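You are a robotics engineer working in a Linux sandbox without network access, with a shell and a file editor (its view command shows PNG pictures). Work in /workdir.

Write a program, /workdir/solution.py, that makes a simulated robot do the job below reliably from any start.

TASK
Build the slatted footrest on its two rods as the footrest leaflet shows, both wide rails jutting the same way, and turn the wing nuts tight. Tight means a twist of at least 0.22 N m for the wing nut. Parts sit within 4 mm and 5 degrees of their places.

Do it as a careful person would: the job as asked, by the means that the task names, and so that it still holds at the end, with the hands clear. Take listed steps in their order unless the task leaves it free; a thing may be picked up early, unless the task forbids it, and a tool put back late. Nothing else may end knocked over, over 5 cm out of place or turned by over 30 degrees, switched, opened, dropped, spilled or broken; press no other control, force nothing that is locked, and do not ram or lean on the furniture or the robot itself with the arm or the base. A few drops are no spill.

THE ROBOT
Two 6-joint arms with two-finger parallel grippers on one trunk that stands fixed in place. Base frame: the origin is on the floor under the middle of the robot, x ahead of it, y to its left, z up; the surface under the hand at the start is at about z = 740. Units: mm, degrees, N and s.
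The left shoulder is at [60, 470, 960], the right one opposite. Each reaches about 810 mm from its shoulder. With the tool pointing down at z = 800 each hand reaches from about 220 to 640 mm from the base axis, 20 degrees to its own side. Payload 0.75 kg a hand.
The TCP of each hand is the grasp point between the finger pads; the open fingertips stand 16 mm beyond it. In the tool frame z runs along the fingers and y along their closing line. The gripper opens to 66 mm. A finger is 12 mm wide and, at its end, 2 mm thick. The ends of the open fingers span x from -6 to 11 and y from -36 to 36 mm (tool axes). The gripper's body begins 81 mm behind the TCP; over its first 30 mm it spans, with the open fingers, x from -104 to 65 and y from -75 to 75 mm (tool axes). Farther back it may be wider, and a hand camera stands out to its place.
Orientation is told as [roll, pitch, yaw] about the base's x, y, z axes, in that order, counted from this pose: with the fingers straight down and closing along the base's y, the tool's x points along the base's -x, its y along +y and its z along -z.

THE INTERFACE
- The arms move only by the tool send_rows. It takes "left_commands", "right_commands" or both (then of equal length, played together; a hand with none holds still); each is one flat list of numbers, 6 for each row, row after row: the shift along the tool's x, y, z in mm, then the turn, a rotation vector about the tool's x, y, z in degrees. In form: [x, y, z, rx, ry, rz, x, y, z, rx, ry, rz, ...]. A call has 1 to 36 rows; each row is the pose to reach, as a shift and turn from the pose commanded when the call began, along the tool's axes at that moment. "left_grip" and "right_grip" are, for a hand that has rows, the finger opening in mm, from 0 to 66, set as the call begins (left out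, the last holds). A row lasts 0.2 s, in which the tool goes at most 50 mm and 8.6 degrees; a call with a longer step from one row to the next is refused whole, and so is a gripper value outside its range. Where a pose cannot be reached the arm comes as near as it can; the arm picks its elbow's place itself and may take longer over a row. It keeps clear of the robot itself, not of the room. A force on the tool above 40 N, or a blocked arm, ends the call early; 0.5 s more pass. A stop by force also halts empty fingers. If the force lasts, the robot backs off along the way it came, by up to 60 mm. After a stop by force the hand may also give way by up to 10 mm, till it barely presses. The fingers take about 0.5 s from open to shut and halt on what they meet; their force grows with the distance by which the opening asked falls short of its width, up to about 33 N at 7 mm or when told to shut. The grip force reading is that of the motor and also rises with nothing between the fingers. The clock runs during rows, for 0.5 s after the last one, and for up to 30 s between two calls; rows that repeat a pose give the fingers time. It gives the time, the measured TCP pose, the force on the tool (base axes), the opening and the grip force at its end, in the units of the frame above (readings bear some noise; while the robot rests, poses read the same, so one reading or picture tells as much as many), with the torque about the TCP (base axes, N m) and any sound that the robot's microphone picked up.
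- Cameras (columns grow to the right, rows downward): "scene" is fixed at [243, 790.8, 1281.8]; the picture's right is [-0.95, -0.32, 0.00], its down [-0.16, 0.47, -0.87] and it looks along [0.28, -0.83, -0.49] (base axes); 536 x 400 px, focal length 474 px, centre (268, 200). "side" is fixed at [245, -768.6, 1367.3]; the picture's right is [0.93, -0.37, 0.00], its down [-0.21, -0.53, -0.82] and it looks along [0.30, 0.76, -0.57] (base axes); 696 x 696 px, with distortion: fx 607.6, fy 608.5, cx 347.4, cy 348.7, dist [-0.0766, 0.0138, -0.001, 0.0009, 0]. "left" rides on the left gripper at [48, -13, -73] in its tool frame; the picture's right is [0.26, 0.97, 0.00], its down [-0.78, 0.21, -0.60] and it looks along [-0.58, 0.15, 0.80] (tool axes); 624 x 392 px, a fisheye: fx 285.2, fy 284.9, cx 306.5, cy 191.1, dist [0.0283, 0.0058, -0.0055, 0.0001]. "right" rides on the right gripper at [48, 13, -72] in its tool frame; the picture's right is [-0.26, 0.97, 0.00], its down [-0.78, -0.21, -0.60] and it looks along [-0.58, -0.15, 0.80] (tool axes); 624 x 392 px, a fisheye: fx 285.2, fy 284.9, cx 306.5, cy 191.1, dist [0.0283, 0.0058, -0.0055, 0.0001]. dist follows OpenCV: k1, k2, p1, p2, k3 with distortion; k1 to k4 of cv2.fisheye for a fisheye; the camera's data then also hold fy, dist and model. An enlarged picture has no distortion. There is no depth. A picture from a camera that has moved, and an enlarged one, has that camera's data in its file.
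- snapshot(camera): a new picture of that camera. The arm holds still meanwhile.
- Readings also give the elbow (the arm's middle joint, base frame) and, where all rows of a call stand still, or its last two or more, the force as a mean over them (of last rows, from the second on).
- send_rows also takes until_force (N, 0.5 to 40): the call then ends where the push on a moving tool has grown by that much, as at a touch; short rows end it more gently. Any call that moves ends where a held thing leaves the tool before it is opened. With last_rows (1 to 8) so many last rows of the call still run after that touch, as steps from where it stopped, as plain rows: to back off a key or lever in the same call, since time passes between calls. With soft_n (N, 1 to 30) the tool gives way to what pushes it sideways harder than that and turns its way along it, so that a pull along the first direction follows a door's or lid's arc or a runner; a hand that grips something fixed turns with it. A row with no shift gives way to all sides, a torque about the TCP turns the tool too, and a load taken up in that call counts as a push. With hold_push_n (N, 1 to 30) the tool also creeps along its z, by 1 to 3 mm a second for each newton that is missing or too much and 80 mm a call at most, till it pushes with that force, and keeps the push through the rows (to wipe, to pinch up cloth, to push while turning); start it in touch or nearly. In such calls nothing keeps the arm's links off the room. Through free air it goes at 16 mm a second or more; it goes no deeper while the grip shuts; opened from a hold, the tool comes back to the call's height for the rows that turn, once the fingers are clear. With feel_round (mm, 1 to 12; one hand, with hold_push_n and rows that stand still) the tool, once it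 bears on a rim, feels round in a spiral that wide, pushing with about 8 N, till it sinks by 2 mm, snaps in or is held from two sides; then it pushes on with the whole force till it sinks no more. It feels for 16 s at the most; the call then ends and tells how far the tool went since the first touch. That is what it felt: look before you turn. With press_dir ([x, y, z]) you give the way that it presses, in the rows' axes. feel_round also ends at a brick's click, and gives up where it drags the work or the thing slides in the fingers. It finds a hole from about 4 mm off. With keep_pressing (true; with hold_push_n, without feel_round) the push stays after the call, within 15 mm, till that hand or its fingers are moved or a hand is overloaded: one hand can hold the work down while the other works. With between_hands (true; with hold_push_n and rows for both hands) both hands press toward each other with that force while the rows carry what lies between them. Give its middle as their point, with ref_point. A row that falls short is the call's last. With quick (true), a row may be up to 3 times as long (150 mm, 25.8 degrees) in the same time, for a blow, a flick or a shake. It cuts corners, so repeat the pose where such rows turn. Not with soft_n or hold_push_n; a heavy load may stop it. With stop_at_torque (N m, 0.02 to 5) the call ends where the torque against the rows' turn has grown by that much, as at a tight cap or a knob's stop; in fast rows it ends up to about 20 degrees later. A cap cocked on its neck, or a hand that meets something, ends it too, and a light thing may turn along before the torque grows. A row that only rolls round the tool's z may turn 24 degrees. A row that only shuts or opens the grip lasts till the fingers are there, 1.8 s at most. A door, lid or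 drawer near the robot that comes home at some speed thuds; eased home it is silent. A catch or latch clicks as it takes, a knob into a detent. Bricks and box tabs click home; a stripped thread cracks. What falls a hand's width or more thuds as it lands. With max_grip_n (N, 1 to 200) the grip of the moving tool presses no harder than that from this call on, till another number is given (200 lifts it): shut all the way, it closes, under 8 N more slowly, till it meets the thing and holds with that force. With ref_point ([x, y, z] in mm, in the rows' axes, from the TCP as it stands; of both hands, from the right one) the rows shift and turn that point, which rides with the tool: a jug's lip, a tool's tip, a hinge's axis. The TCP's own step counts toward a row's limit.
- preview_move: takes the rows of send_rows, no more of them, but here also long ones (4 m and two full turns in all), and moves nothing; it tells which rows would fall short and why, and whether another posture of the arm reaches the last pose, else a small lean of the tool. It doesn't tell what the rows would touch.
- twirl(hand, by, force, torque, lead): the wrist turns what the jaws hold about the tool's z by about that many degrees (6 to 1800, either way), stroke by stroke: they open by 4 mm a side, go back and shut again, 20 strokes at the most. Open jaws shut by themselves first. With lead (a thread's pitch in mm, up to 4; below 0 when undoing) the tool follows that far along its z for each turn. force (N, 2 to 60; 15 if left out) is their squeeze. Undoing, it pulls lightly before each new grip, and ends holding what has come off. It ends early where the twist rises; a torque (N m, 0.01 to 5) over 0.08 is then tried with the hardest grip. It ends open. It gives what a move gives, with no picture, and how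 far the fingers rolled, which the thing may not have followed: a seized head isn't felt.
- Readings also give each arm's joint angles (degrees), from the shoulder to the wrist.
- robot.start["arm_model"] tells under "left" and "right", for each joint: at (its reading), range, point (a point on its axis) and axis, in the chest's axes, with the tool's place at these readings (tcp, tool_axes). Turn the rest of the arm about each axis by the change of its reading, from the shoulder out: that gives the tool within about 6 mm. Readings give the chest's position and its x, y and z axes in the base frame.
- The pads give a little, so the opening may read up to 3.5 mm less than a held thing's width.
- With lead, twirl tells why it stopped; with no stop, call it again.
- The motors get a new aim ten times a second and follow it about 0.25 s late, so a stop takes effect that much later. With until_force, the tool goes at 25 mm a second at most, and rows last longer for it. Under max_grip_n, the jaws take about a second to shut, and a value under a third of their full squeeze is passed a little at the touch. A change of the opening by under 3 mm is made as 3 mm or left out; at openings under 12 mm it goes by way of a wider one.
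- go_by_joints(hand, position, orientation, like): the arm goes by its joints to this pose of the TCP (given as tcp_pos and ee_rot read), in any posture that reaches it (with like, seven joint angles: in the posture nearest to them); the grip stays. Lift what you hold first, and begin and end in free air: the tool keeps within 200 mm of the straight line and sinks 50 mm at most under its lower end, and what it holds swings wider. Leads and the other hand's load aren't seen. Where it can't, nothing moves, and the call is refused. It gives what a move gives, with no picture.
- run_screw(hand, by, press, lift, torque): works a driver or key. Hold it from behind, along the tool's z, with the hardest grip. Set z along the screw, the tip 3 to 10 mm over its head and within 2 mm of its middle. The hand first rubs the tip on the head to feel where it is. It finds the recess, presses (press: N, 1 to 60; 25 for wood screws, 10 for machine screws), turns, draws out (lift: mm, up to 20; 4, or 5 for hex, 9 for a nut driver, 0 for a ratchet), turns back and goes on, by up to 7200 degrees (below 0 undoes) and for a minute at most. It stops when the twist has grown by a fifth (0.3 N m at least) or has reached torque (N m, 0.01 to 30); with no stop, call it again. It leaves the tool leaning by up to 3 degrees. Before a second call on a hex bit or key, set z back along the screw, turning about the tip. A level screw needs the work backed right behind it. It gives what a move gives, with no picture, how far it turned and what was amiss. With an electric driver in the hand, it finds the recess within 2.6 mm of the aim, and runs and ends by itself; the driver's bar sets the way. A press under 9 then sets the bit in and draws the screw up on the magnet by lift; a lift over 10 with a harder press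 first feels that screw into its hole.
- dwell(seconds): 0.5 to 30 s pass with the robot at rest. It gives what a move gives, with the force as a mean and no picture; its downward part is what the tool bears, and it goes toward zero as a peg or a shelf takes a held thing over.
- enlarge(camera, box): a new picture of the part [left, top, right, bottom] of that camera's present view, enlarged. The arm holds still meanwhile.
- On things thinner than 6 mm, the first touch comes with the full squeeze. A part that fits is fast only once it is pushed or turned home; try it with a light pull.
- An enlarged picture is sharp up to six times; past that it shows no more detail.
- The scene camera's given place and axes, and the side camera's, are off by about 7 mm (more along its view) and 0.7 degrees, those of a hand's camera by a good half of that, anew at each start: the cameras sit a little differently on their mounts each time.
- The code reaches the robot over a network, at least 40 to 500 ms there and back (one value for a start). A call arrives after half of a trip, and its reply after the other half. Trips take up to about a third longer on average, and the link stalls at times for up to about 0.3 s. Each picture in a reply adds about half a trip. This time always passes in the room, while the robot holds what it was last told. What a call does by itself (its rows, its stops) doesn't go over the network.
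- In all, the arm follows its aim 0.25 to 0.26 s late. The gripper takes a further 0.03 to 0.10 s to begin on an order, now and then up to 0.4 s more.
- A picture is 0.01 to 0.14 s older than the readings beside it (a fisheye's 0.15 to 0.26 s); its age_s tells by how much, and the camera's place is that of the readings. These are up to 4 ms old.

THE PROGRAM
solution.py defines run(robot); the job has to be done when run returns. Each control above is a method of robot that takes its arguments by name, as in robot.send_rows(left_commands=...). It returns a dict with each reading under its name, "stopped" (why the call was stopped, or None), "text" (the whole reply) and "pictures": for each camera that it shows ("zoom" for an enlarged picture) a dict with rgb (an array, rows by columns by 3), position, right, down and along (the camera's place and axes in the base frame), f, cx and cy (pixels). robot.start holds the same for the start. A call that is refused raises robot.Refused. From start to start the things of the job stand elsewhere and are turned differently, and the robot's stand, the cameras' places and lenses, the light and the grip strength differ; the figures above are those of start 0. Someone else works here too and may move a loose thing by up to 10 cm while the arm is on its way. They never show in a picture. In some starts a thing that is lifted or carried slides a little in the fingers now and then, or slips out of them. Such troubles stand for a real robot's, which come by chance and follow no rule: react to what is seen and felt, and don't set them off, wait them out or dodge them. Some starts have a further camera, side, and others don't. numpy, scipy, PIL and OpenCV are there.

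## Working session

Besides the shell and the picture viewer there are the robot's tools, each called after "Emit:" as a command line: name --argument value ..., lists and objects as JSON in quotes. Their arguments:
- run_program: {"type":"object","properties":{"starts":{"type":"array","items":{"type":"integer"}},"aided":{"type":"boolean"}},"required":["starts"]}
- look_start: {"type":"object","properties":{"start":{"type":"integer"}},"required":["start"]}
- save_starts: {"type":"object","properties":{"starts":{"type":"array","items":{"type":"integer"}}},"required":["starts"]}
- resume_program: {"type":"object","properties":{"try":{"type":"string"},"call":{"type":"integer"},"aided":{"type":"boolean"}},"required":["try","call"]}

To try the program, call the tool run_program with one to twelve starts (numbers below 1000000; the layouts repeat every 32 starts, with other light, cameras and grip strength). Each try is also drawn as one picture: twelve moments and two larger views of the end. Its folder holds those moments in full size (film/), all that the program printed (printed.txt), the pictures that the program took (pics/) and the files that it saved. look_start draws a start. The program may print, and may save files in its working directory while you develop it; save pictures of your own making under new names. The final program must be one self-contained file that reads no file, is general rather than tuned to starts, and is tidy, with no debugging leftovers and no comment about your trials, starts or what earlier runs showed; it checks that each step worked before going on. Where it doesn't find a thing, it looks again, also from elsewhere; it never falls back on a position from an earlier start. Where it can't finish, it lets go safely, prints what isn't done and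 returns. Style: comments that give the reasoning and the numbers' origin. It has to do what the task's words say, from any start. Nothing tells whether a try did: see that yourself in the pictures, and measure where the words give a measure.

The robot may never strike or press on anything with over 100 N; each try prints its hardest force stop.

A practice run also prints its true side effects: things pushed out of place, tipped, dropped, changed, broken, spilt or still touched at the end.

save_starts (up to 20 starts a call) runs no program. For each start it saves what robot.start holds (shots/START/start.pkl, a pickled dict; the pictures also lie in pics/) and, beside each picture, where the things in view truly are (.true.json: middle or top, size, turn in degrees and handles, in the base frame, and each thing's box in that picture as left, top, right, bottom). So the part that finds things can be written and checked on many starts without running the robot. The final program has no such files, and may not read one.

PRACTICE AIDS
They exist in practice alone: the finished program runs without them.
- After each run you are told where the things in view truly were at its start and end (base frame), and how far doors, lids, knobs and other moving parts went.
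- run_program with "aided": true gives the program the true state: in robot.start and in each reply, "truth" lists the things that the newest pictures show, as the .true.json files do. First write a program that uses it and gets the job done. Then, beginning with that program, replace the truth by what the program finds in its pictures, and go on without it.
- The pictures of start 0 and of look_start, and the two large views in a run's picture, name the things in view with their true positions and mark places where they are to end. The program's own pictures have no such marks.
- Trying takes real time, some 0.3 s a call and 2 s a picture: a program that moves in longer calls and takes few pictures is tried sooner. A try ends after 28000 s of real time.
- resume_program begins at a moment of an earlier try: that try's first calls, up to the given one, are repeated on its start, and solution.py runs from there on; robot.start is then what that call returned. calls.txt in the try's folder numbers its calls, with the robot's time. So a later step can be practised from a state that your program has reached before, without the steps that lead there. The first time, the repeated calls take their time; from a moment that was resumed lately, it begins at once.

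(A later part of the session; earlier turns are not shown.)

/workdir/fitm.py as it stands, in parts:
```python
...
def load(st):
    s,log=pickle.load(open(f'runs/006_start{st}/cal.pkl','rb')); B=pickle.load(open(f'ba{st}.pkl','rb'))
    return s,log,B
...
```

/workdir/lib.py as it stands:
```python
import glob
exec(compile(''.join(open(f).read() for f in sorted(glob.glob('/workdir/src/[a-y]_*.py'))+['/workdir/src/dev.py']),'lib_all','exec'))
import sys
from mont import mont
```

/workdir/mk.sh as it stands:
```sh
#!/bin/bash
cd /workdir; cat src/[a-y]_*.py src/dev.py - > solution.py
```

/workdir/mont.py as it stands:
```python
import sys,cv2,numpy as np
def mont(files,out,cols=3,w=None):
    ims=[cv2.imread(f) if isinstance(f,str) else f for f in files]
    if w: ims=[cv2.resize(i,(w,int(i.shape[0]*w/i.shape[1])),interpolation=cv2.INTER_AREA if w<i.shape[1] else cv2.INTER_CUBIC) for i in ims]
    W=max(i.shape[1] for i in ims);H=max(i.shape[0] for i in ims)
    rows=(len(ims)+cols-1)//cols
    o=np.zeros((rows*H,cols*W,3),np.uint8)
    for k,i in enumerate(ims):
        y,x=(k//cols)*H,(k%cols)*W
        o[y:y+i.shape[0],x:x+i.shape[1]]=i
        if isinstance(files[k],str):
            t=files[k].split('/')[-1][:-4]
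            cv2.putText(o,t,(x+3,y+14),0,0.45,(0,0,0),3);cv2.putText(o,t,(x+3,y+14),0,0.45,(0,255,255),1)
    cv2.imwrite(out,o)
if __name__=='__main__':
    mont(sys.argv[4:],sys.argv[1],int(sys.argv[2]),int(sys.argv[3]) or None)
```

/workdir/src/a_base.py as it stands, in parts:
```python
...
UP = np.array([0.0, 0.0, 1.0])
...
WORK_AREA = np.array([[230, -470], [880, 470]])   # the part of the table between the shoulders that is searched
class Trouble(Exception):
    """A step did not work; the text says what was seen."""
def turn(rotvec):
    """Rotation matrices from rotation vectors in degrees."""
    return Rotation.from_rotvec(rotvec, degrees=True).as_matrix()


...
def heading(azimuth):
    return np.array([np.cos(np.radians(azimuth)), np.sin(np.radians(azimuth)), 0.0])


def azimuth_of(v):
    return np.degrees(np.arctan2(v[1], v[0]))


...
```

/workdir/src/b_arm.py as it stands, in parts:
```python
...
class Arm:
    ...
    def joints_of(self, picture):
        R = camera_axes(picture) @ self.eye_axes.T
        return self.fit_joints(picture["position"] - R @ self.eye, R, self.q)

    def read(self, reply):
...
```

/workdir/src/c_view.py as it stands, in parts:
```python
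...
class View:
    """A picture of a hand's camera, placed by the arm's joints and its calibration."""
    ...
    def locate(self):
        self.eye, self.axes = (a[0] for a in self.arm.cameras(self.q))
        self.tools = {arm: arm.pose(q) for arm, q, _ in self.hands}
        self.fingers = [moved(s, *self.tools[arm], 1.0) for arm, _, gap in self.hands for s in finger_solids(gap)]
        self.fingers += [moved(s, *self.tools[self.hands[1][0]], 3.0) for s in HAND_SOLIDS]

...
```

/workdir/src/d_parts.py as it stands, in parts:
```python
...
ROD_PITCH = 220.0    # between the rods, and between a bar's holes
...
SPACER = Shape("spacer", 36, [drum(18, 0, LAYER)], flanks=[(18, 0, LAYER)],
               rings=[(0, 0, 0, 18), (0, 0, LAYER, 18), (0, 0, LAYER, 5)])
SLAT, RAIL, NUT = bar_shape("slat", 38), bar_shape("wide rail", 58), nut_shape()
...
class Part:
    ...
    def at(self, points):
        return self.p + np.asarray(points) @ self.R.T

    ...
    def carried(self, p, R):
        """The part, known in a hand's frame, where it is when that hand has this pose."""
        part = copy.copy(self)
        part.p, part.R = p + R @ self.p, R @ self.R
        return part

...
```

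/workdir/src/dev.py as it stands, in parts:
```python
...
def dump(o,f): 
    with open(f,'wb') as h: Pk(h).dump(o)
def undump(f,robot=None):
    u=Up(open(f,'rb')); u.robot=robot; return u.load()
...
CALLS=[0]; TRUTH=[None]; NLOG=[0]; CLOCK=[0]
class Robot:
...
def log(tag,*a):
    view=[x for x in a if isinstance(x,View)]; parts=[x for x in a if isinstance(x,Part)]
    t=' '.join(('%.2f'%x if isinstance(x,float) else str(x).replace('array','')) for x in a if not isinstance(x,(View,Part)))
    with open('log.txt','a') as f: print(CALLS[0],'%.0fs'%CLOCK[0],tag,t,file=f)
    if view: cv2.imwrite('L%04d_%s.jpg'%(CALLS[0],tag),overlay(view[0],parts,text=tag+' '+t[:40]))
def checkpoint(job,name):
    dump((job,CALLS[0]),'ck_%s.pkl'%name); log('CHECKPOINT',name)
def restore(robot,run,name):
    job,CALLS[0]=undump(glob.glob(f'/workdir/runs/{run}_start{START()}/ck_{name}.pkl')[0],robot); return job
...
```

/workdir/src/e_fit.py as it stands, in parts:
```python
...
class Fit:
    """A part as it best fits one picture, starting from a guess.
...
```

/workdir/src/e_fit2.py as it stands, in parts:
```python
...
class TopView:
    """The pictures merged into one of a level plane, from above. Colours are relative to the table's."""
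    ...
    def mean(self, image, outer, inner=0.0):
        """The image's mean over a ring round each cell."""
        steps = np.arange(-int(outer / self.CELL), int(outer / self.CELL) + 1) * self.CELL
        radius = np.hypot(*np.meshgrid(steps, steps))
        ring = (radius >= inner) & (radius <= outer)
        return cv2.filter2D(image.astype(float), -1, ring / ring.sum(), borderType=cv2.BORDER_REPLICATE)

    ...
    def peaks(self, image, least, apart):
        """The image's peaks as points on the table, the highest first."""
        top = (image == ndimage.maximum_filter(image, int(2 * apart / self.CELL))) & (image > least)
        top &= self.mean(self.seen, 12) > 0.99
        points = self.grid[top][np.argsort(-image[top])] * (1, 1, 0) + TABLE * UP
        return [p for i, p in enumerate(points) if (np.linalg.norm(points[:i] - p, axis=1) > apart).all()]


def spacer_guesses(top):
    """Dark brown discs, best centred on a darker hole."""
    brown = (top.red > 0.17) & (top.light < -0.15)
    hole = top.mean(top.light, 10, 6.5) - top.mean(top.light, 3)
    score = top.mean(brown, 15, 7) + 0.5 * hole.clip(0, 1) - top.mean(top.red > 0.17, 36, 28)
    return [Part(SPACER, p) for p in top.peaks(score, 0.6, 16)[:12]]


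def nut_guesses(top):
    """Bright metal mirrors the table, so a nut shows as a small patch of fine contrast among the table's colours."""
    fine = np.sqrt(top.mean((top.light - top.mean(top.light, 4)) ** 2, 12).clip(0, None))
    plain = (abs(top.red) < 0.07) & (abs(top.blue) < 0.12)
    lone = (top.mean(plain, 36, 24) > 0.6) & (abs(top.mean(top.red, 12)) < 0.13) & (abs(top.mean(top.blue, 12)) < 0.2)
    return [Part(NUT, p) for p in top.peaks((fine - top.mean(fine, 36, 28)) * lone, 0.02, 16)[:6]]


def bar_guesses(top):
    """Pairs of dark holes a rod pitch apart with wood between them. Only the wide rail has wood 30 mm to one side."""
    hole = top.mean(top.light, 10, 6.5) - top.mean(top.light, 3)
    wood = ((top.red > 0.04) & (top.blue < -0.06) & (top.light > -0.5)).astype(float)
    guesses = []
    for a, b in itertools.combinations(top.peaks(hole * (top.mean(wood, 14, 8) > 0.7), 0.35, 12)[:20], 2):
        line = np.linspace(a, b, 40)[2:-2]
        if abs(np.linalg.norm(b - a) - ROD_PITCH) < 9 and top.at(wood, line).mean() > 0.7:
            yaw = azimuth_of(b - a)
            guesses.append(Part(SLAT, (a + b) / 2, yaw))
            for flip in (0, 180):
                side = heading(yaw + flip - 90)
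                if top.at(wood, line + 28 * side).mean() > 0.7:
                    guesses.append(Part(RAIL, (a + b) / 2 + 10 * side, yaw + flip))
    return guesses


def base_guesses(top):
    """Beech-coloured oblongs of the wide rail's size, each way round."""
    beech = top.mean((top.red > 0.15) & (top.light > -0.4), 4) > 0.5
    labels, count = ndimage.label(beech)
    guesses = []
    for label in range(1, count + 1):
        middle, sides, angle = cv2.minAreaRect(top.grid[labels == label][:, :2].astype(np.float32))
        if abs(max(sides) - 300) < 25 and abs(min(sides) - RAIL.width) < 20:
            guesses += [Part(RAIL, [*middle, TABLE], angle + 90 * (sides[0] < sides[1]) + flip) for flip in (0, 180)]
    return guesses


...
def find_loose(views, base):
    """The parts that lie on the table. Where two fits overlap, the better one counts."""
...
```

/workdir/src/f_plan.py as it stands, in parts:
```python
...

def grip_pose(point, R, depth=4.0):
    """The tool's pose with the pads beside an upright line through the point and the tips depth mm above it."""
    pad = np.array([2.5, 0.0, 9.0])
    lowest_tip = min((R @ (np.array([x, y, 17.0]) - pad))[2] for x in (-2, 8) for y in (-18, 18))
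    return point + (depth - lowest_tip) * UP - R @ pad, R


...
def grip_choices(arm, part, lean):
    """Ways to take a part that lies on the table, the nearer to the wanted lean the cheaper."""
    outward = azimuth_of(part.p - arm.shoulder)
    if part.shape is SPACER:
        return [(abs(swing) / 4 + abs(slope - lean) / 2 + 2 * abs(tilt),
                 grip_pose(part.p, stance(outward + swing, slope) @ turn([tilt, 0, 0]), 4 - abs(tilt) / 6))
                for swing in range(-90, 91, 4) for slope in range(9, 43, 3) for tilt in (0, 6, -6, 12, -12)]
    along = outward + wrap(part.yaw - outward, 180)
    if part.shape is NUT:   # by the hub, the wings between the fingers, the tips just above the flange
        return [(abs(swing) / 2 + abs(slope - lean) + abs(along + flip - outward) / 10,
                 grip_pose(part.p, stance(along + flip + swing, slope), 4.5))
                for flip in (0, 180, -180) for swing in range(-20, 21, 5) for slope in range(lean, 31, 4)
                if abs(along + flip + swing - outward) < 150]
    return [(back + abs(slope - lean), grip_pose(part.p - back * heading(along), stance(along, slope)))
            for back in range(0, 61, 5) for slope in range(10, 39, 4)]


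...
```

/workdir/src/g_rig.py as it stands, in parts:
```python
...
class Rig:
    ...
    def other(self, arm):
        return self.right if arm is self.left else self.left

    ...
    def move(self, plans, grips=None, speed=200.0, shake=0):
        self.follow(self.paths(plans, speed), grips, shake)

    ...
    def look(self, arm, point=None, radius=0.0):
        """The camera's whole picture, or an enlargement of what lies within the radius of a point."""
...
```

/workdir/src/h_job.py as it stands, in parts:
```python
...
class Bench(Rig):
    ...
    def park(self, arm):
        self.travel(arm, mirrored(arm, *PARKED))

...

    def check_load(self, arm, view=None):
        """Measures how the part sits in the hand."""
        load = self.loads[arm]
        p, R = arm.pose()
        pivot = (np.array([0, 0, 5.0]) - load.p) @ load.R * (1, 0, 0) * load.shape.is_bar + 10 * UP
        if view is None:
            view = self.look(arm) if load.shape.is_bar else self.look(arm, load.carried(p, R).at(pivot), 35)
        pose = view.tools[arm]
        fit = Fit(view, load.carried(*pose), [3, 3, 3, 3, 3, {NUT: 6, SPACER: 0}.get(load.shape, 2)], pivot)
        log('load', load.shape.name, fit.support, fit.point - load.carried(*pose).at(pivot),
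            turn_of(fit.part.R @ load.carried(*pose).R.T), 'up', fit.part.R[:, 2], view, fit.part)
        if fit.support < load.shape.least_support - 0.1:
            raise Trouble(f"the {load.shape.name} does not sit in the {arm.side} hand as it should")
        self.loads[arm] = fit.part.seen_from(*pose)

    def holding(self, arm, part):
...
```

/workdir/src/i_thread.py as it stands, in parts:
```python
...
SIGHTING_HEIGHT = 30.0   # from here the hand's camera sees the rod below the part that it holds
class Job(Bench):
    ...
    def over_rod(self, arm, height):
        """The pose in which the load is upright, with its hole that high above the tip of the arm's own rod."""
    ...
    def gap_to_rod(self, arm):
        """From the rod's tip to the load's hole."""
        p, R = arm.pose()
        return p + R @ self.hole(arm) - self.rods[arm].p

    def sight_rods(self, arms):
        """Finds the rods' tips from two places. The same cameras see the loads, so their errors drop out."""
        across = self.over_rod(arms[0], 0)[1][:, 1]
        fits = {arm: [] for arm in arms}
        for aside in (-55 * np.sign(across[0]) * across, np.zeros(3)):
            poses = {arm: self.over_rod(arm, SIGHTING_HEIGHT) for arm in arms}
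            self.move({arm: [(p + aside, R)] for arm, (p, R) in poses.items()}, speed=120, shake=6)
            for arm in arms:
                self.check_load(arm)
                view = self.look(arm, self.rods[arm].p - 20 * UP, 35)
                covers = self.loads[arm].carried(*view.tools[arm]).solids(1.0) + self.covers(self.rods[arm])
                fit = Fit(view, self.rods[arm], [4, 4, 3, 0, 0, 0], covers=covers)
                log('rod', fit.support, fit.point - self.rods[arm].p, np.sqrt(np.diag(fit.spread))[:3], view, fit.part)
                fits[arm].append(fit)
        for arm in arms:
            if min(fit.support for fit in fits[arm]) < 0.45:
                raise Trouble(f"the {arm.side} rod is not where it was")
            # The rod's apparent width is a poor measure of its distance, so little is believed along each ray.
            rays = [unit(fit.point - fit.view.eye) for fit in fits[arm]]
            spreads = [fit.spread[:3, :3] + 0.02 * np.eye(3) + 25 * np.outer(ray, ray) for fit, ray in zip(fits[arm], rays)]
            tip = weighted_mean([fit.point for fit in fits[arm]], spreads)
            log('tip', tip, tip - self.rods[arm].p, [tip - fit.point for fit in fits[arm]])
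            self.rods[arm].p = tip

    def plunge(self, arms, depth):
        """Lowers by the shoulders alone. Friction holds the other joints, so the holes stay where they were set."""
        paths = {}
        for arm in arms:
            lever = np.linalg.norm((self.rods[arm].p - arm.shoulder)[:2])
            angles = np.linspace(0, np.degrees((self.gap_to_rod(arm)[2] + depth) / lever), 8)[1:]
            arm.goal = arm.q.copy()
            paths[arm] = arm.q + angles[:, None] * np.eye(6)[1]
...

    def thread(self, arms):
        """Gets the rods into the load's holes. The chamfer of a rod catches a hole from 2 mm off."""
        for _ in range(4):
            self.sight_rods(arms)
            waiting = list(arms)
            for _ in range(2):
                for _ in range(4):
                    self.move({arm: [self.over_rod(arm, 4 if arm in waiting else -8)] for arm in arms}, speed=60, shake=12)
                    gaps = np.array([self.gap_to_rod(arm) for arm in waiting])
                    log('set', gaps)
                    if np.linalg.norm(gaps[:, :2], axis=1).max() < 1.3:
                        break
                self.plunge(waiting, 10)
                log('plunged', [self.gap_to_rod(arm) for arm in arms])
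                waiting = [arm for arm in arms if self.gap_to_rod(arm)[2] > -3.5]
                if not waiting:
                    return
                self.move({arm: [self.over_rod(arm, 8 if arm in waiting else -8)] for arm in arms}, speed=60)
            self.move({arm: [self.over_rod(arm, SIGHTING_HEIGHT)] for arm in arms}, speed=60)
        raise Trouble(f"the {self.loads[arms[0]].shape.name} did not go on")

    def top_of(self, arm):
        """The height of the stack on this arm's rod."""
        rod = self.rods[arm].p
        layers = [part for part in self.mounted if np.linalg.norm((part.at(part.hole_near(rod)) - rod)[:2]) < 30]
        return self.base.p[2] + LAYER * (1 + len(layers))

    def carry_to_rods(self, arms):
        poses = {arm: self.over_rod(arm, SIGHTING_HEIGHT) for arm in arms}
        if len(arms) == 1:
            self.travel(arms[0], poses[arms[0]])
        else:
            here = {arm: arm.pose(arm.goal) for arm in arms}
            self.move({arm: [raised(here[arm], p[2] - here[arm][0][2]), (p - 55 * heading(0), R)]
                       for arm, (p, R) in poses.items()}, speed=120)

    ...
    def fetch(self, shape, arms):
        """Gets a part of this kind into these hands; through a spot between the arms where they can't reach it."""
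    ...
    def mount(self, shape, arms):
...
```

```bash
cd /workdir && for s in 0 12 13; do echo == $s; tail -8 runs/021_start$s/log.txt | cut -c1-220; done; grep -h -E "^[0-9]+ [0-9]+s (set|plunged|slid|mounted)" runs/021_start0/log.txt | cut -c1-200 | tail -60; python3 mont.py v/a.png 4 450 $(ls runs/021_start0/L*.jpg | tail -8) $(ls runs/021_start12/L*.jpg | tail -2) $(ls runs/021_start13/L*.jpg | tail -2)
```

```text
== 0
382 827s rod 0.00 [0. 0. 0.] [4. 4. 3.]
383 827s load wide rail 0.89 [ 0.02  0.01 -0.09] [ 0.94 -0.1   0.01] up [ 0.   -0.01  1.  ]
384 827s rod 0.00 [0.03 0.35 0.  ] [2.07 3.32 3.  ]
386 832s load wide rail 0.86 [ 0.   -0.02 -0.01] [ 0.17 -0.18  0.01] up [ 0.   -0.01  1.  ]
387 832s rod 0.79 [ 0.15 -0.12  0.  ] [0.29 2.95 3.  ]
388 832s load wide rail 0.90 [-0.04 -0.06  0.  ] [ 1.06 -0.04  0.07] up [-0.   -0.02  1.  ]
389 832s rod 0.76 [-0.02 -0.77  0.  ] [0.26 2.88 3.  ]
389 832s Trouble the left rod is not where it was
== 12
157 295s set [[-0.37 -0.15  4.53]]
158 298s plunged [([-1.6 ,  0.57, -8.05])]
159 301s slid -94.17 -98.17 [([  1.25,  -0.69, -91.53])] [([ 7.3, -4. , -0.1])]
163 307s mounted 0.90 [ 1.08 -0.49  0.09]
166 315s hover spacer 0.93 0.93 [ 0.83  0.24 -0.61]
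168 320s down [([-0.42, -0.61, -0.3 ])]
169 321s shut [(0.0, ([ 0.35, -1.21,  0.34]))]
169 321s Trouble the jaws shut to 0.0 mm on the spacer
== 13
172 303s load spacer 0.93 [ 0.06 -0.02 -0.06] [-0.1  -0.06 -0.  ] up [-0.  0.  1.]
173 305s laid [ 2.91 -1.66  0.65] [-0.01  0.    1.  ]
178 316s hover spacer 0.94 0.94 [0.71 2.41 0.36]
180 321s down [([0.07, 1.12, 3.22])]
181 322s shut [(32.5, ([0.74, 0.76, 3.43]))]
183 323s load spacer 0.95 [-0.4   0.66  0.49] [-0.2 -0.3 -0. ] up [-0.  0.  1.]
186 330s load spacer 0.39 [0.02 0.09 3.16] [-2.11  0.1  -0.  ] up [-0.    0.04  1.  ]
186 330s Trouble the spacer does not sit in the right hand as it should
90 190s set [[0.54 0.35 2.83]]
91 193s plunged [([-0.55, -0.15, -6.64])]
92 196s slid -100.98 -136.98 [([  0.46,   0.04, -98.94])] [([ 2. ,  1.6, -1.1])]
96 203s mounted 0.92 [ 0.11 -0.1   0.14]
131 269s set [[-1.22 -3.21  2.83]
132 273s set [[-1.32 -2.43  2.95]
133 276s set [[-1.67 -1.89  3.01]
134 280s set [[-1.25 -1.54  3.38]
135 283s plunged [([-1.04, -1.66, -1.07]), ([-0.95,  1.86, -0.58])]
137 289s set [[-1.58 -1.91  2.6 ]
138 292s set [[-1.39 -1.96  2.36]
139 296s set [[-1.4  -2.83  3.43]
140 300s set [[-0.69 -2.43  3.23]
141 303s plunged [([-2.14, -1.95, -8.55]), ([-2.3 ,  0.96, -8.03])]
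142 307s slid -117.17 -117.17 [([  -0.56,   -2.35, -115.16]), ([  -1.05,    1.11, -115.04])] [([ 7.8, -3. , -0.8]), ([-5.6, -2.3, -1.3])]
146 315s mounted 0.88 [-0.36 -0.82 -0.76]
148 319s mounted 0.87 [-1.1  -1.22 -0.82]
165 357s set [[-1.94  0.09  3.88]]
166 361s set [[0.2  0.87 4.08]]
167 363s plunged [([-1.14,  1.3 , -6.22])]
168 367s slid -93.28 -97.28 [([  0.47,  -0.35, -90.2 ])] [([ 2.2, -1.3,  0.1])]
172 373s mounted 0.88 [ 0.43 -0.87 -0.68]
201 440s set [[-0.29  0.1  -0.14]]
202 443s plunged [([-0.65, -0.31, -6.5 ])]
203 447s slid -97.28 -97.28 [([  0.46,   0.89, -94.68])] [([ 4. ,  2.3, -0.1])]
207 453s mounted 0.90 [-0.04  0.57  0.06]
242 520s set [[-1.43 -1.33  2.59]
243 524s set [[-1.04 -0.75  4.32]
244 527s plunged [([-1.97, -0.26, -6.35]), ([-1.36,  1.36, -5.83])]
245 530s slid -76.72 -76.72 [([ -0.08,  -1.12, -73.25]), ([  0.47,   0.46, -74.77])] [([0.2, 0.1, 2. ]), ([-3. , -0.8,  0. ])]
249 537s mounted 0.88 [-0.14 -0.24 -0.94]
251 541s mounted 0.84 [ 0.   -0.98 -0.79]
268 580s set [[0.79 0.01 2.83]]
269 582s plunged [([ 0.01,  0.62, -6.55])]
270 585s slid -56.85 -56.85 [([  1.72,  -0.82, -54.79])] [([-1. , -0.1,  0.5])]
274 591s mounted 0.88 [ 1.77 -1.22 -0.28]
303 656s set [[1.27 0.06 0.54]]
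304 658s plunged [([ 0.49, -0.37, -7.03])]
305 661s slid -57.57 -57.57 [([  1.27,   0.21, -55.12])] [([6.9, 3.8, 0.9])]
309 668s mounted 0.88 [1.1  0.17 0.05]
344 734s set [[-1.68 -3.19  3.72]
345 738s set [[-1.37 -1.84  2.96]
346 741s set [[-1.26 -1.91  1.73]
347 745s set [[-2.1  -2.36  0.59]
348 748s plunged [([-1.78, -2.46, -0.41]), ([-1.28,  0.79, -0.53])]
350 754s set [[-1.39 -1.34  2.05]
351 757s set [[-2.58 -3.12  1.76]
352 761s set [[-0.16 -3.13  4.  ]
353 765s set [[-1.57 -1.1   0.92]
354 768s plunged [([-1.38, -0.97, -0.52]), ([-1.32,  2.07, -0.27])]
367 786s set [[-1.03 -2.22  1.35]
368 790s set [[-1.01 -1.7   3.07]
369 794s set [[-1.54 -2.07  1.83]
370 798s set [[-1.37 -1.34  1.49]
371 800s plunged [([-1.24, -1.74,  0.2 ]), ([-0.29,  0.66, -2.78])]
373 806s set [[-0.84 -1.62  1.06]
374 810s set [[-1.89 -1.38  0.63]
375 814s set [[-1.04 -1.62  1.38]
376 818s set [[-1.9  -1.1   2.47]
377 820s plunged [([-1.34, -1.28,  0.05]), ([-0.61,  0.84, -2.93])]
```

View /workdir/v/a.png

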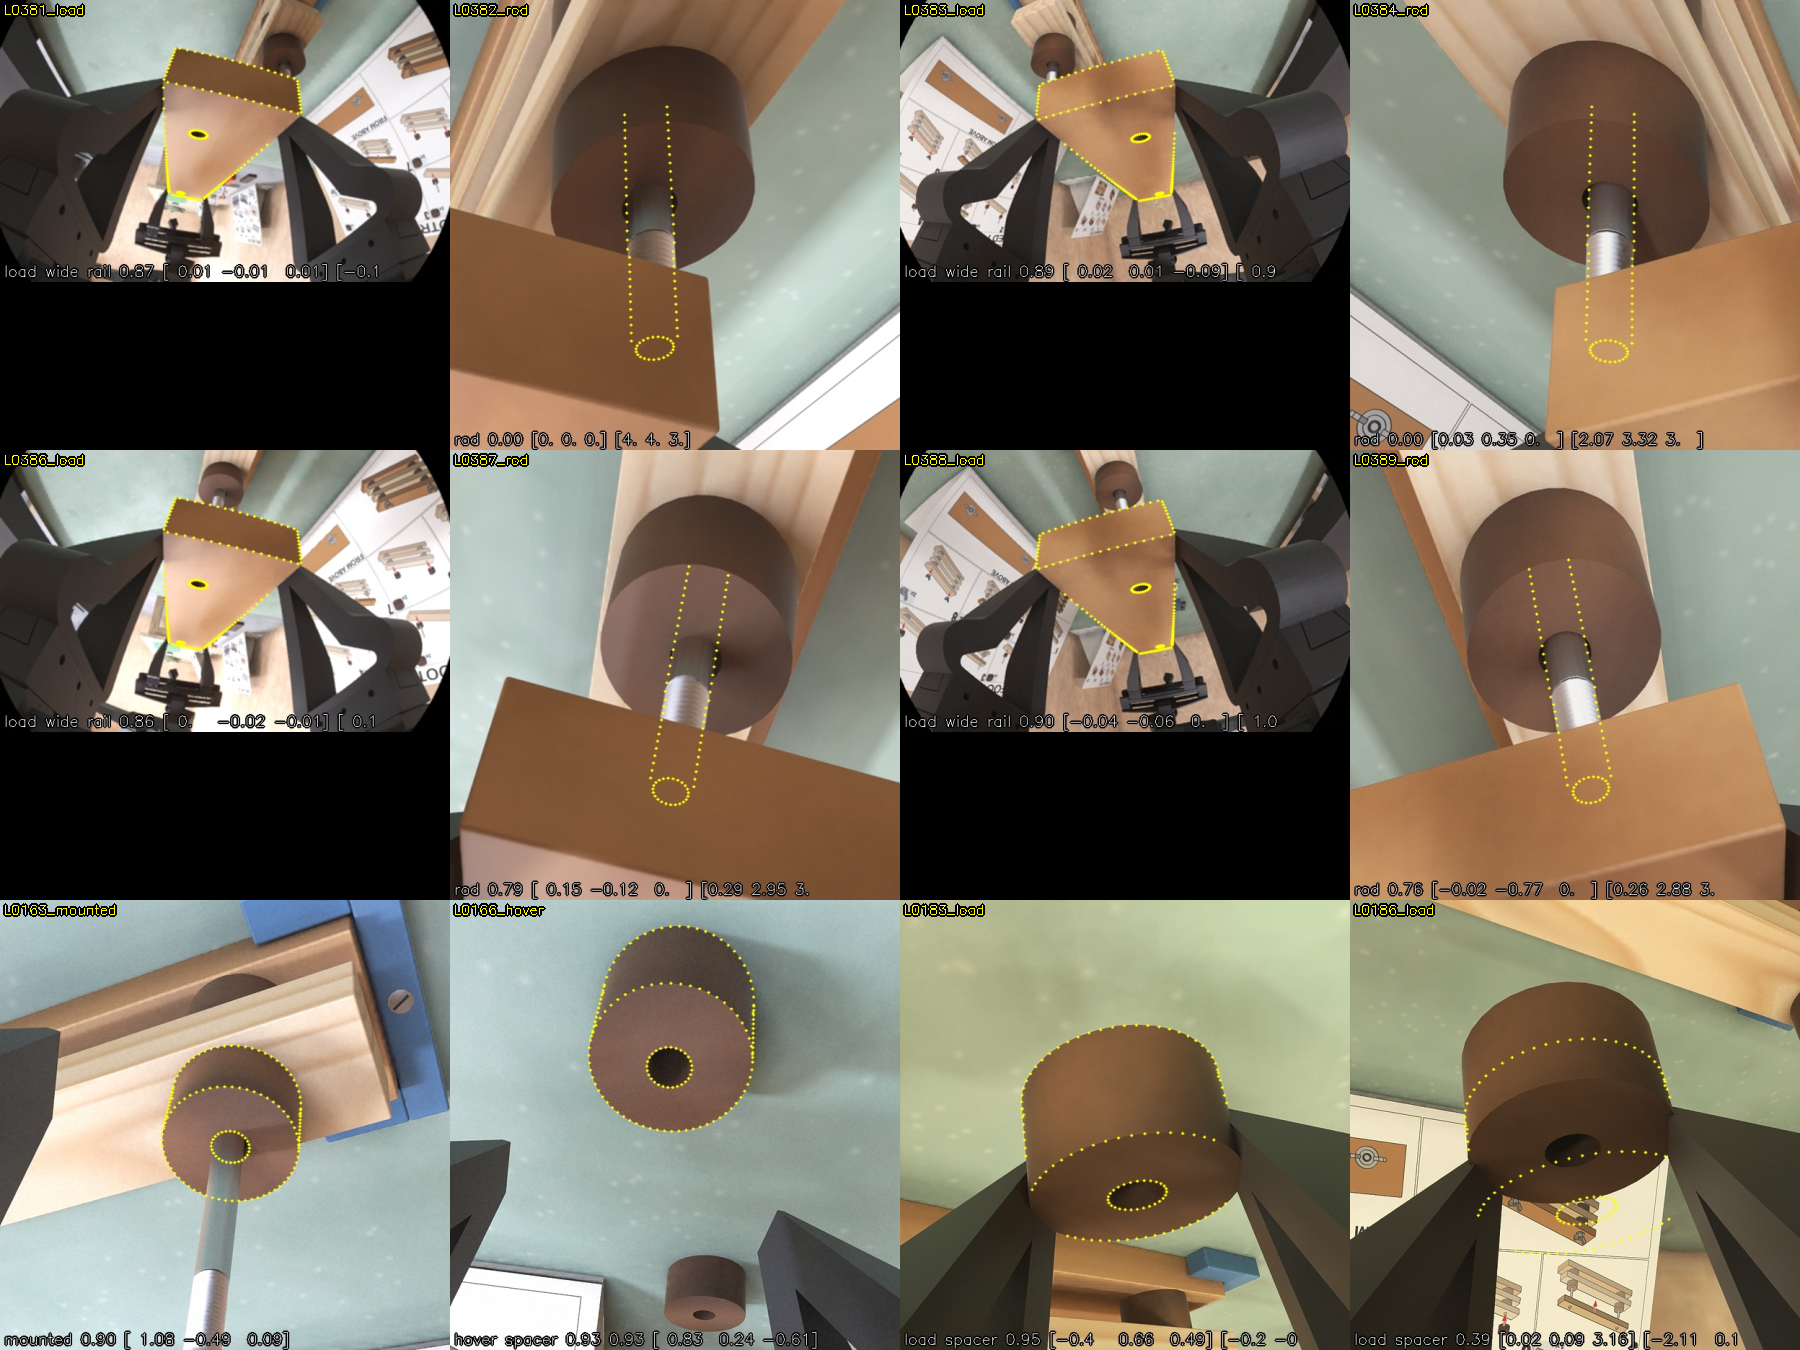

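```bash
cd /workdir && ls runs/021_start2/pics | head -8; cat runs/021_start2/pics/004*.json | head -c 700; cat >> src/dev.py <<'EOF'
def keep_views(cls):
    old=cls.survey
    def survey(self,poses):
        v=old(self,poses); dump((self,v),'views_%04d.pkl'%CALLS[0]); return v
    cls.survey=survey
EOF
cat > t9.py <<'EOF'
from lib import *
def load_views(run,m):
    fs=sorted(glob.glob(f'runs/{run}/pics/*_left.png')+glob.glob(f'runs/{run}/pics/*_right.png')); fs=[f for f in fs if not os.path.basename(f).startswith('000')][:24]
    P=[]
    for f in fs:
        d=json.load(open(f[:-4]+'.json')); d={k:(np.array(v) if isinstance(v,list) else v) for k,v in d.items()}; d['rgb']=cv2.imread(f)[...,::-1].copy(); P.append(d)
    views=[]
    for a in m.arms: a.q=a.at.copy(); a.gap=12
    for l,r in zip(P[::2],P[1::2]):
        m.left.q=m.left.joints_of(l); m.right.q=m.right.joints_of(r); views+=[View(m.left,l,m.right),View(m.right,r,m.left)]
    return views
if __name__=='__main__':
    m,_=undump('runs/021_start2/ck_survey.pkl'); views=load_views('021_start2',m)
    top=TopView(views,760,WORK_AREA)
    for g in bar_guesses(top): p,s=locate(g,views,5); print(g.shape.name,g.p,g.yaw,p.p,s)
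    hole = top.mean(top.light, 10, 6.5) - top.mean(top.light, 3)
    wood = ((top.red > 0.04) & (top.blue < -0.06) & (top.light > -0.5)).astype(float)
    cv2.imwrite('v/a.png',np.c_[(top.light*100+150).clip(0,255),wood*255,(hole*300).clip(0,255)][::-1].astype(np.uint8))
EOF
python3 t9.py
```

```text
000_left.json
000_left.png
000_right.json
000_right.png
000_scene.json
000_scene.png
000_side.json
000_side.png
slat [ 557.  -345.5  740. ] -5.477368728828878 [ 558.65 -345.28  739.7 ] 0.7841508502292989
wide rail [ 556.05 -355.45  740.  ] -5.477368728828878 [ 557.73 -355.36  739.6 ] 0.9095411526641892
slat [ 540.5 -188.   740. ] -3.9182488640673756 [ 540.68 -188.19  739.73] 0.9163588349179466cat: 'runs/021_start2/pics/004*.json': No such file or directory
```

View /workdir/v/a.png

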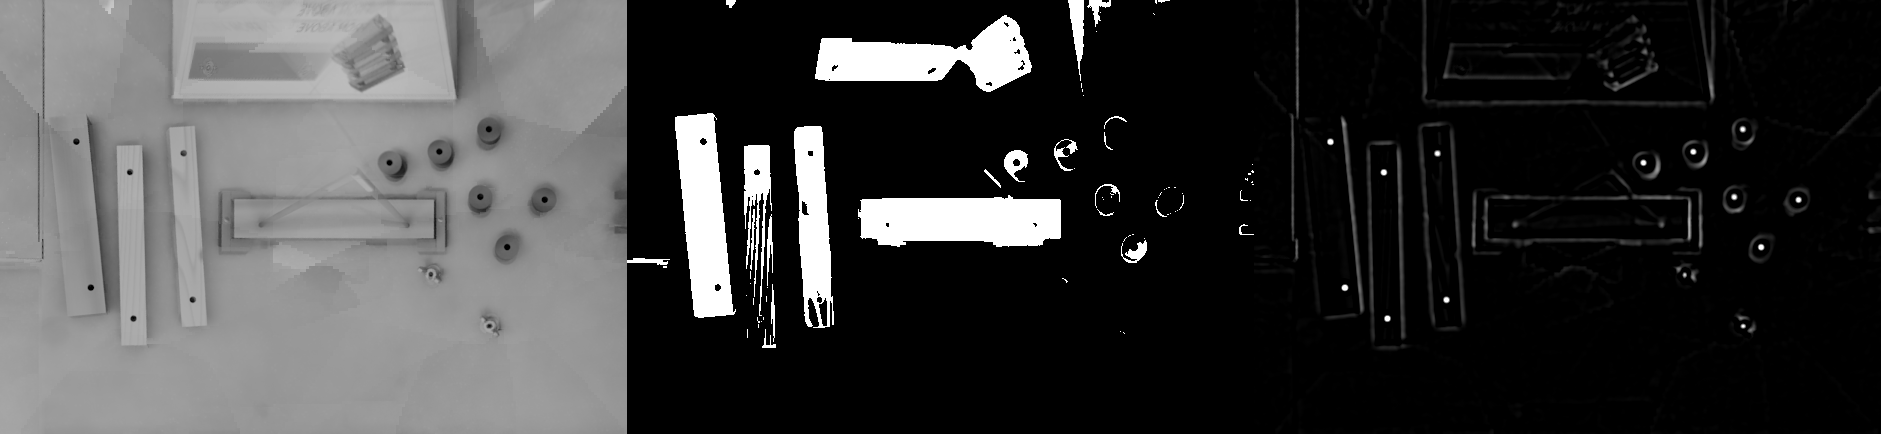

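```bash
cd /workdir && python3 - <<'EOF'
s=open('src/e_fit2.py').read()
a=s.index('def spacer_guesses'); b=s.index('def nut_guesses')
s=s[:a]+'''def hole_contrast(top):
    return top.mean(top.light, 10, 6.5) - top.mean(top.light, 3)


def spacer_guesses(top):
    """Dark brown discs, best centred on a darker hole."""
    brown = (top.red > 0.12) & (top.light < -0.1)
    score = top.mean(brown, 15, 7) + hole_contrast(top).clip(0, 0.8) - top.mean(top.red > 0.17, 36, 28)
    return [Part(SPACER, p) for p in top.peaks(score, 0.5, 16)[:14]]


'''+s[b:]
a=s.index('def bar_guesses'); b=s.index('def base_guesses')
s=s[:a]+'''def bar_guesses(top):
    """Pairs of dark holes a rod pitch apart. Pale wood can wash out to the table's colour, so colour isn't asked."""
    guesses = []
    for a, b in itertools.combinations(top.peaks(hole_contrast(top) * (top.mean(top.light, 14, 8) > -0.4), 0.35, 12)[:16], 2):
        if abs(np.linalg.norm(b - a) - ROD_PITCH) < 6:
            yaw = azimuth_of(b - a)
            guesses.append(Part(SLAT, (a + b) / 2, yaw))
            guesses += [Part(RAIL, (a + b) / 2 + 10 * heading(yaw + flip - 90), yaw + flip) for flip in (0, 180)]
    return guesses


'''+s[b:]
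open('src/e_fit2.py','w').write(s)

s=open('src/h_job.py').read()
s=s.replace('''        pose = view.tools[arm]
        fit = Fit(view, load.carried(*pose), [3, 3, 3, 3, 3, {NUT: 6, SPACER: 0}.get(load.shape, 2)], pivot)
''','''        pose = view.tools[arm]
        twist = {NUT: 6, SPACER: 0}.get(load.shape, 2)
        fit = Fit(view, load.carried(*pose), [3, 3, 3, 3, 3, twist], pivot)
        if fit.support < load.shape.least_support + 0.1:   # it may have slid or swung between the pads
            swung = [load.carried(-PAD, np.eye(3)).carried(PAD, turn([0, angle, 0])) for angle in range(-24, 25, 8)]
            fit = max([fit] + [Fit(view, part.carried(*pose), [8, 8, 10, 4, 4, twist], pivot) for part in swung],
                      key=lambda fit: fit.support)
''')
s=s.replace('''    def check_load(self, arm, view=None):''','''    def check_load(self, arm):''')
s=s.replace('''        if view is None:
            view = self.look(arm) if load.shape.is_bar else self.look(arm, load.carried(p, R).at(pivot), 35)
''','''        view = self.look(arm) if load.shape.is_bar else self.look(arm, load.carried(p, R).at(pivot), 40)
''')
open('src/h_job.py','w').write(s)

s=open('src/f_plan.py').read()
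s=s.replace('''def grip_pose(point, R, depth=4.0):''','''def grip_pose(point, R, depth=2.5):''')
s=s.replace('''    pad = np.array([2.5, 0.0, 9.0])
''','').replace("- pad))[2]","- PAD))[2]").replace("R @ pad, R","R @ PAD, R")
s=s.replace('''STAND = ''','''PAD = np.array([0.5, 0.0, 9.0])   # where the pads take hold, in the tool's frame; the roll axis runs through it
STAND = ''',1).replace("[0.5, 0.0, 9.0]","[0.0, 0.0, 9.0]")
s=s.replace("4 - abs(tilt) / 6))","2.5 - abs(tilt) / 6))").replace("slope), 4.5))","slope), 3.5))")
open('src/f_plan.py','w').write(s)

s=open('src/i_thread.py').read()
s=s.replace('''        for aside in (-55 * np.sign(across[0]) * across, np.zeros(3)):''','''        step = 80 if len(arms) == 2 else 55   # far enough for the load to leave the tip in view
        for aside in (-step * np.sign(across[0]) * across, np.zeros(3)):''')
s=s.replace('''            self.rods[arm].p = tip

''','''            self.rods[arm].p = tip
        if len(arms) == 2:
            # Along a bar the two cameras face each other and err opposite ways. Holes and rods are equally far
            # apart, so the mean is right for both, and the arms don't pull against each other.
            along = self.base.R[:, 0]
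            misfit = (self.gap_to_rod(arms[0]) - self.gap_to_rod(arms[1])) @ along * along / 2
            self.rods[arms[0]].p, self.rods[arms[1]].p = self.rods[arms[0]].p + misfit, self.rods[arms[1]].p - misfit

''')
a=s.index('    def thread('); b=s.index('    def top_of(')
s=s[:a]+'''    def line_up(self, arms, waiting, tolerance):
        """Sets the holes just above the waiting arms' rods. Each try scatters by 0.8 mm; their mean miss is aimed off."""
        misses, aim_off = [], np.zeros((len(arms), 3))
        for _ in range(8):
            heights = np.array([4 if arm in waiting else -8 for arm in arms])
            poses = [self.over_rod(arm, height) for arm, height in zip(arms, heights)]
            self.move({arm: [(p + off, R)] for arm, (p, R), off in zip(arms, poses, aim_off)}, speed=60, shake=12)
            gaps = np.array([self.gap_to_rod(arm) for arm in arms])
            log('set', *gaps)
            if all(np.linalg.norm(gap[:2]) < tolerance for arm, gap in zip(arms, gaps) if arm in waiting):
                return
            misses.append(gaps - heights[:, None] * UP - aim_off)
            aim_off = -np.sum(misses, 0) / (len(misses) + 1)

    def thread(self, arms):
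        """Gets the rods into the load's holes. The chamfer of a rod catches a hole from 2 mm off."""
        for _ in range(4):
            self.sight_rods(arms)
            waiting = list(arms)
            for _ in range(2):
                self.line_up(arms, waiting, 0.7 if self.loads[arms[0]].shape is NUT else 1.2)
                self.plunge(waiting, 10)
                for arm in arms:
                    self.check_load(arm)
                log('plunged', [self.gap_to_rod(arm) for arm in arms])
                waiting = [arm for arm in arms if self.gap_to_rod(arm)[2] > -3.5]
                if not waiting:
                    return
                self.move({arm: [self.over_rod(arm, 8 if arm in waiting else -8)] for arm in arms}, speed=60)
            self.move({arm: [self.over_rod(arm, SIGHTING_HEIGHT)] for arm in arms}, speed=60)
        raise Trouble(f"the {self.loads[arms[0]].shape.name} did not go on")

'''+s[b:]
s=s.replace("(p - 55 * heading(0), R)","(p - 80 * heading(0), R)")
open('src/i_thread.py','w').write(s)
EOF
cat > t10.py <<'EOF'
from t9 import *
for st in (0,1,2,9,12,13):
    m,_=undump(f'runs/021_start{st}/ck_survey.pkl'); views=load_views(f'021_start{st}',m); t=time.time()
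    L=find_loose(views,m.base); print(st,sorted(p.shape.name[-4:] for p in L),round(time.time()-t,1))
EOF
python3 t10.py; grep CHECK runs/021_start0/log.txt
cat > /tmp/r5.py <<'EOF'
def run(robot):
    m=restore(Robot(robot),'021','sp2'); L,R=m.arms
    try:
        m.mount(RAIL,[L,R]); checkpoint(m,'bar2')
        m.fetch(NUT,[R]); m.fetch(NUT,[L]); m.park(L); checkpoint(m,'nuts')
    except Trouble as t: print('Trouble',t); log('Trouble',str(t))
EOF
./mk.sh < /tmp/r5.py
```

```text
0 [' nut', ' nut', 'acer', 'acer', 'acer', 'acer', 'acer', 'acer', 'rail', 'slat', 'slat'] 11.9
1 [' nut', ' nut', 'acer', 'acer', 'acer', 'acer', 'acer', 'acer', 'rail', 'slat', 'slat'] 12.5
2 [' nut', ' nut', 'acer', 'acer', 'acer', 'acer', 'acer', 'acer', 'rail', 'slat', 'slat'] 11.3
9 [' nut', ' nut', 'acer', 'acer', 'acer', 'acer', 'acer', 'acer', 'rail', 'slat', 'slat'] 12.6
12 [' nut', ' nut', 'acer', 'acer', 'acer', 'acer', 'acer', 'acer', 'rail', 'slat', 'slat'] 11.3
13 [' nut', ' nut', 'acer', 'acer', 'acer', 'acer', 'acer', 'acer', 'rail', 'slat', 'slat'] 11.6
39 48s CHECKPOINT survey
97 207s CHECKPOINT sp0
150 327s CHECKPOINT bar0
208 458s CHECKPOINT sp1
253 549s CHECKPOINT bar1
310 672s CHECKPOINT sp2
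```

Emit:
resume_program --try "021_start0" --call 310

```text
start 0: the program ran to its end; ended at 825 s after 76 calls; force stops 0; side effects: foot nut1 is still touched; foot nut2 is still touched; picture: runs/022_start0/film.png
truly, at the start (base frame, mm): round spacer middle [457.0, 208.0, 750.0], turned 80.0 degrees; round spacer middle [542.0, 327.0, 750.0], turned 96.0 degrees; footrest slat middle [517.0, -174.0, 750.0], turned 177.0 degrees; round spacer middle [650.0, 166.0, 750.0], turned 105.0 degrees; round spacer middle [537.0, 258.0, 750.0], turned 115.0 degrees; footrest slat middle [679.0, -246.0, 750.0], turned -177.0 degrees; round spacer middle [678.0, 258.0, 750.0], turned 101.0 degrees; round spacer middle [664.0, 348.0, 750.0], turned 115.0 degrees; wide beech rail middle [593.0, -362.0, 750.0], turned -178.0 degrees; wing nut middle [349.0, 209.0, 752.0], turned 120.0 degrees; wing nut middle [468.0, 355.0, 752.0], turned 92.0 degrees; rail with two rods middle [557.0, 30.0, 817.0], turned -90.0 degrees; locking peg middle [469.0, 526.0, 760.0], turned 90.0 degrees; peg rest middle [472.0, 550.0, 750.0], turned -90.0 degrees; locking peg middle [469.0, 574.0, 760.0], turned 90.0 degrees
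truly, at the end (base frame, mm): round spacer middle [546.0, -81.0, 770.0], turned 63.0 degrees; round spacer middle [547.0, 139.0, 850.0], turned 80.0 degrees; footrest slat middle [546.0, 29.0, 790.0], turned -90.0 degrees; round spacer middle [547.0, 140.0, 770.0], turned 123.0 degrees; round spacer middle [546.0, 139.0, 810.0], turned 81.0 degrees; footrest slat middle [546.0, 29.0, 830.0], turned -90.0 degrees; round spacer middle [546.0, -80.0, 810.0], turned 40.0 degrees; round spacer middle [546.0, -80.0, 850.0], turned 58.0 degrees; wide beech rail middle [556.0, 29.0, 870.0], turned -90.0 degrees; wing nut middle [390.0, -6.0, 793.0], turned -180.0 degrees; wing nut middle [327.0, 377.0, 950.0], turned 161.0 degrees; rail with two rods middle [556.0, 30.0, 817.0], turned -90.0 degrees; locking peg middle [469.0, 526.0, 760.0], turned 90.0 degrees; peg rest middle [472.0, 550.0, 750.0], turned -90.0 degrees; locking peg middle [469.0, 574.0, 760.0], turned 90.0 degrees; tote side middle [541.0, 580.0, 788.0], turned -90.0 degrees
```

```bash
cd /workdir && cat runs/022_start0/log.txt | cut -c1-200; python3 mont.py v/a.png 4 400 $(ls runs/022_start0/L*.jpg | tail -8)
```

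```text
312 676s hover wide rail 0.90 0.88 [ 0.59 -0.17  0.16]
314 682s down [([1.7 , 0.99, 2.2 ])]
315 683s shut [(57.5, ([1.79, 0.77, 2.3 ]))]
317 685s load wide rail 0.87 [0.53 0.94 0.73] [ 0.21 -0.23 -0.15] up [ 0.01 -0.    1.  ]
319 691s load wide rail 0.92 [-0.1   0.11  0.14] [-0.18  0.08 -0.04] up [0.   0.01 1.  ]
320 694s laid [-0.26  1.28  1.71] [-0. -0.  1.]
325 705s hover wide rail 0.84 0.84 [ 0.11 -0.64  0.15]
326 705s hover wide rail 0.87 0.95 [ 0.2  -1.29  0.36]
328 711s down [([-1.48, -0.14, -0.33]), ([0.41, 0.28, 0.64])]
329 713s shut [(57.5, ([-0.98, -0.35,  0.25])), (57.5, ([0.2 , 0.57, 0.56]))]
331 715s load wide rail 0.82 [ 0.23 -0.4   0.58] [-0.11  0.27  0.05] up [ 0.01 -0.    1.  ]
332 715s load wide rail 0.86 [0.07 1.66 0.69] [0.37 0.05 0.01] up [ 0. -0.  1.]
335 723s load wide rail 0.86 [ 0.01 -0.13 -0.02] [-0.45 -0.04 -0.  ] up [0. 0. 1.]
336 723s rod 0.76 [-0.05  0.44  1.31] [1.4  1.71 1.47]
337 723s load wide rail 0.87 [0.02 0.02 0.05] [ 0.09 -0.28  0.03] up [-0.  0.  1.]
338 723s rod 0.82 [-1.4  -1.76  0.86] [1.4  1.69 1.46]
340 728s load wide rail 0.86 [-0.01  0.02  0.02] [-0.68 -0.05 -0.16] up [0.01 0.01 1.  ]
341 728s rod 0.75 [0.72 0.45 0.  ] [0.25 2.62 3.  ]
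342 728s load wide rail 0.88 [-0.06  0.01 -0.03] [ 0.06 -0.    0.05] up [0. 0. 1.]
343 728s rod 0.79 [-0.09 -1.99  0.  ] [0.21 2.45 3.  ]
343 728s tip [552.01 141.18 895.86] [ 0.8  -0.59  0.42] [([ 0.85, -1.03, -0.89]), ([ 0.08, -1.05,  0.42])]
343 728s tip [550.87 -79.49 895.52] [ 0.04 -0.03 -0.63] [([ 1.45,  1.72, -1.49]), ([ 0.13,  1.96, -0.63])]
344 735s set [-1.16 -0.4   1.95] [-0.52 -0.81  4.25]
345 739s set [0.24 1.2  2.95] [-0.2   1.12  4.66]
346 743s set [0.2  0.38 0.85] [0.12 0.1  1.76]
348 745s load wide rail 0.85 [0.04 0.25 0.03] [-0.92 -0.01 -0.18] up [ 0.02 -0.    1.  ]
349 745s load wide rail 0.89 [ 0.04 -0.24  0.06] [ 0.81 -0.06  0.11] up [ 0.01 -0.    1.  ]
349 745s plunged [([-1.33,  0.8 , -7.9 ]), ([-1.68,  0.15, -8.02])]
350 749s slid -36.94 -36.94 [([ -0.45,  -0.39, -35.78]), ([  0.51,  -1.07, -34.52])] [([ 1.3, -0.4,  2.9]), ([-8.7, -3.9, -2.6])]
354 755s mounted 0.85 [-0.17  1.42 -0.82]
356 759s mounted 0.84 [ 0.31  0.86 -0.7 ]
358 767s CHECKPOINT bar2
360 770s hover wing nut 0.71 0.71 [-0.09  0.32  0.25]
362 776s down [([ 1.22, -1.16,  1.76])]
363 778s shut [(14.8, ([ 1.22, -1.25,  1.76]))]
365 779s load wing nut 0.66 [1.66 0.13 0.05] [-1.84 -1.26 -1.31] up [-0.02  0.03  1.  ]
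367 783s load wing nut 0.72 [ 0.02 -0.01  0.03] [-0.23 -0.5  -0.14] up [-0.01  0.01  1.  ]
368 786s laid [ 0.51 -3.43  0.06] [-0.01  0.01  1.  ]
373 798s hover wing nut 0.68 0.68 [-0.23 -2.43  0.91]
375 804s down [([1.41, 0.84, 4.78])]
376 805s shut [(14.8, ([1.89, 1.14, 4.89]))]
378 807s load wing nut 0.66 [1.5  0.13 0.39] [ 0.7  -0.66 -1.52] up [-0. -0.  1.]
380 812s hover wing nut 0.68 0.68 [0.6  0.47 0.24]
382 817s down [([ 0.57, -0.79,  1.05])]
383 819s shut [(14.8, ([ 0.57, -0.7 ,  1.05]))]
385 821s load wing nut 0.70 [ 1.48 -0.92 -0.63] [-2.24  1.01  0.16] up [0.02 0.04 1.  ]
386 825s CHECKPOINT nuts
```

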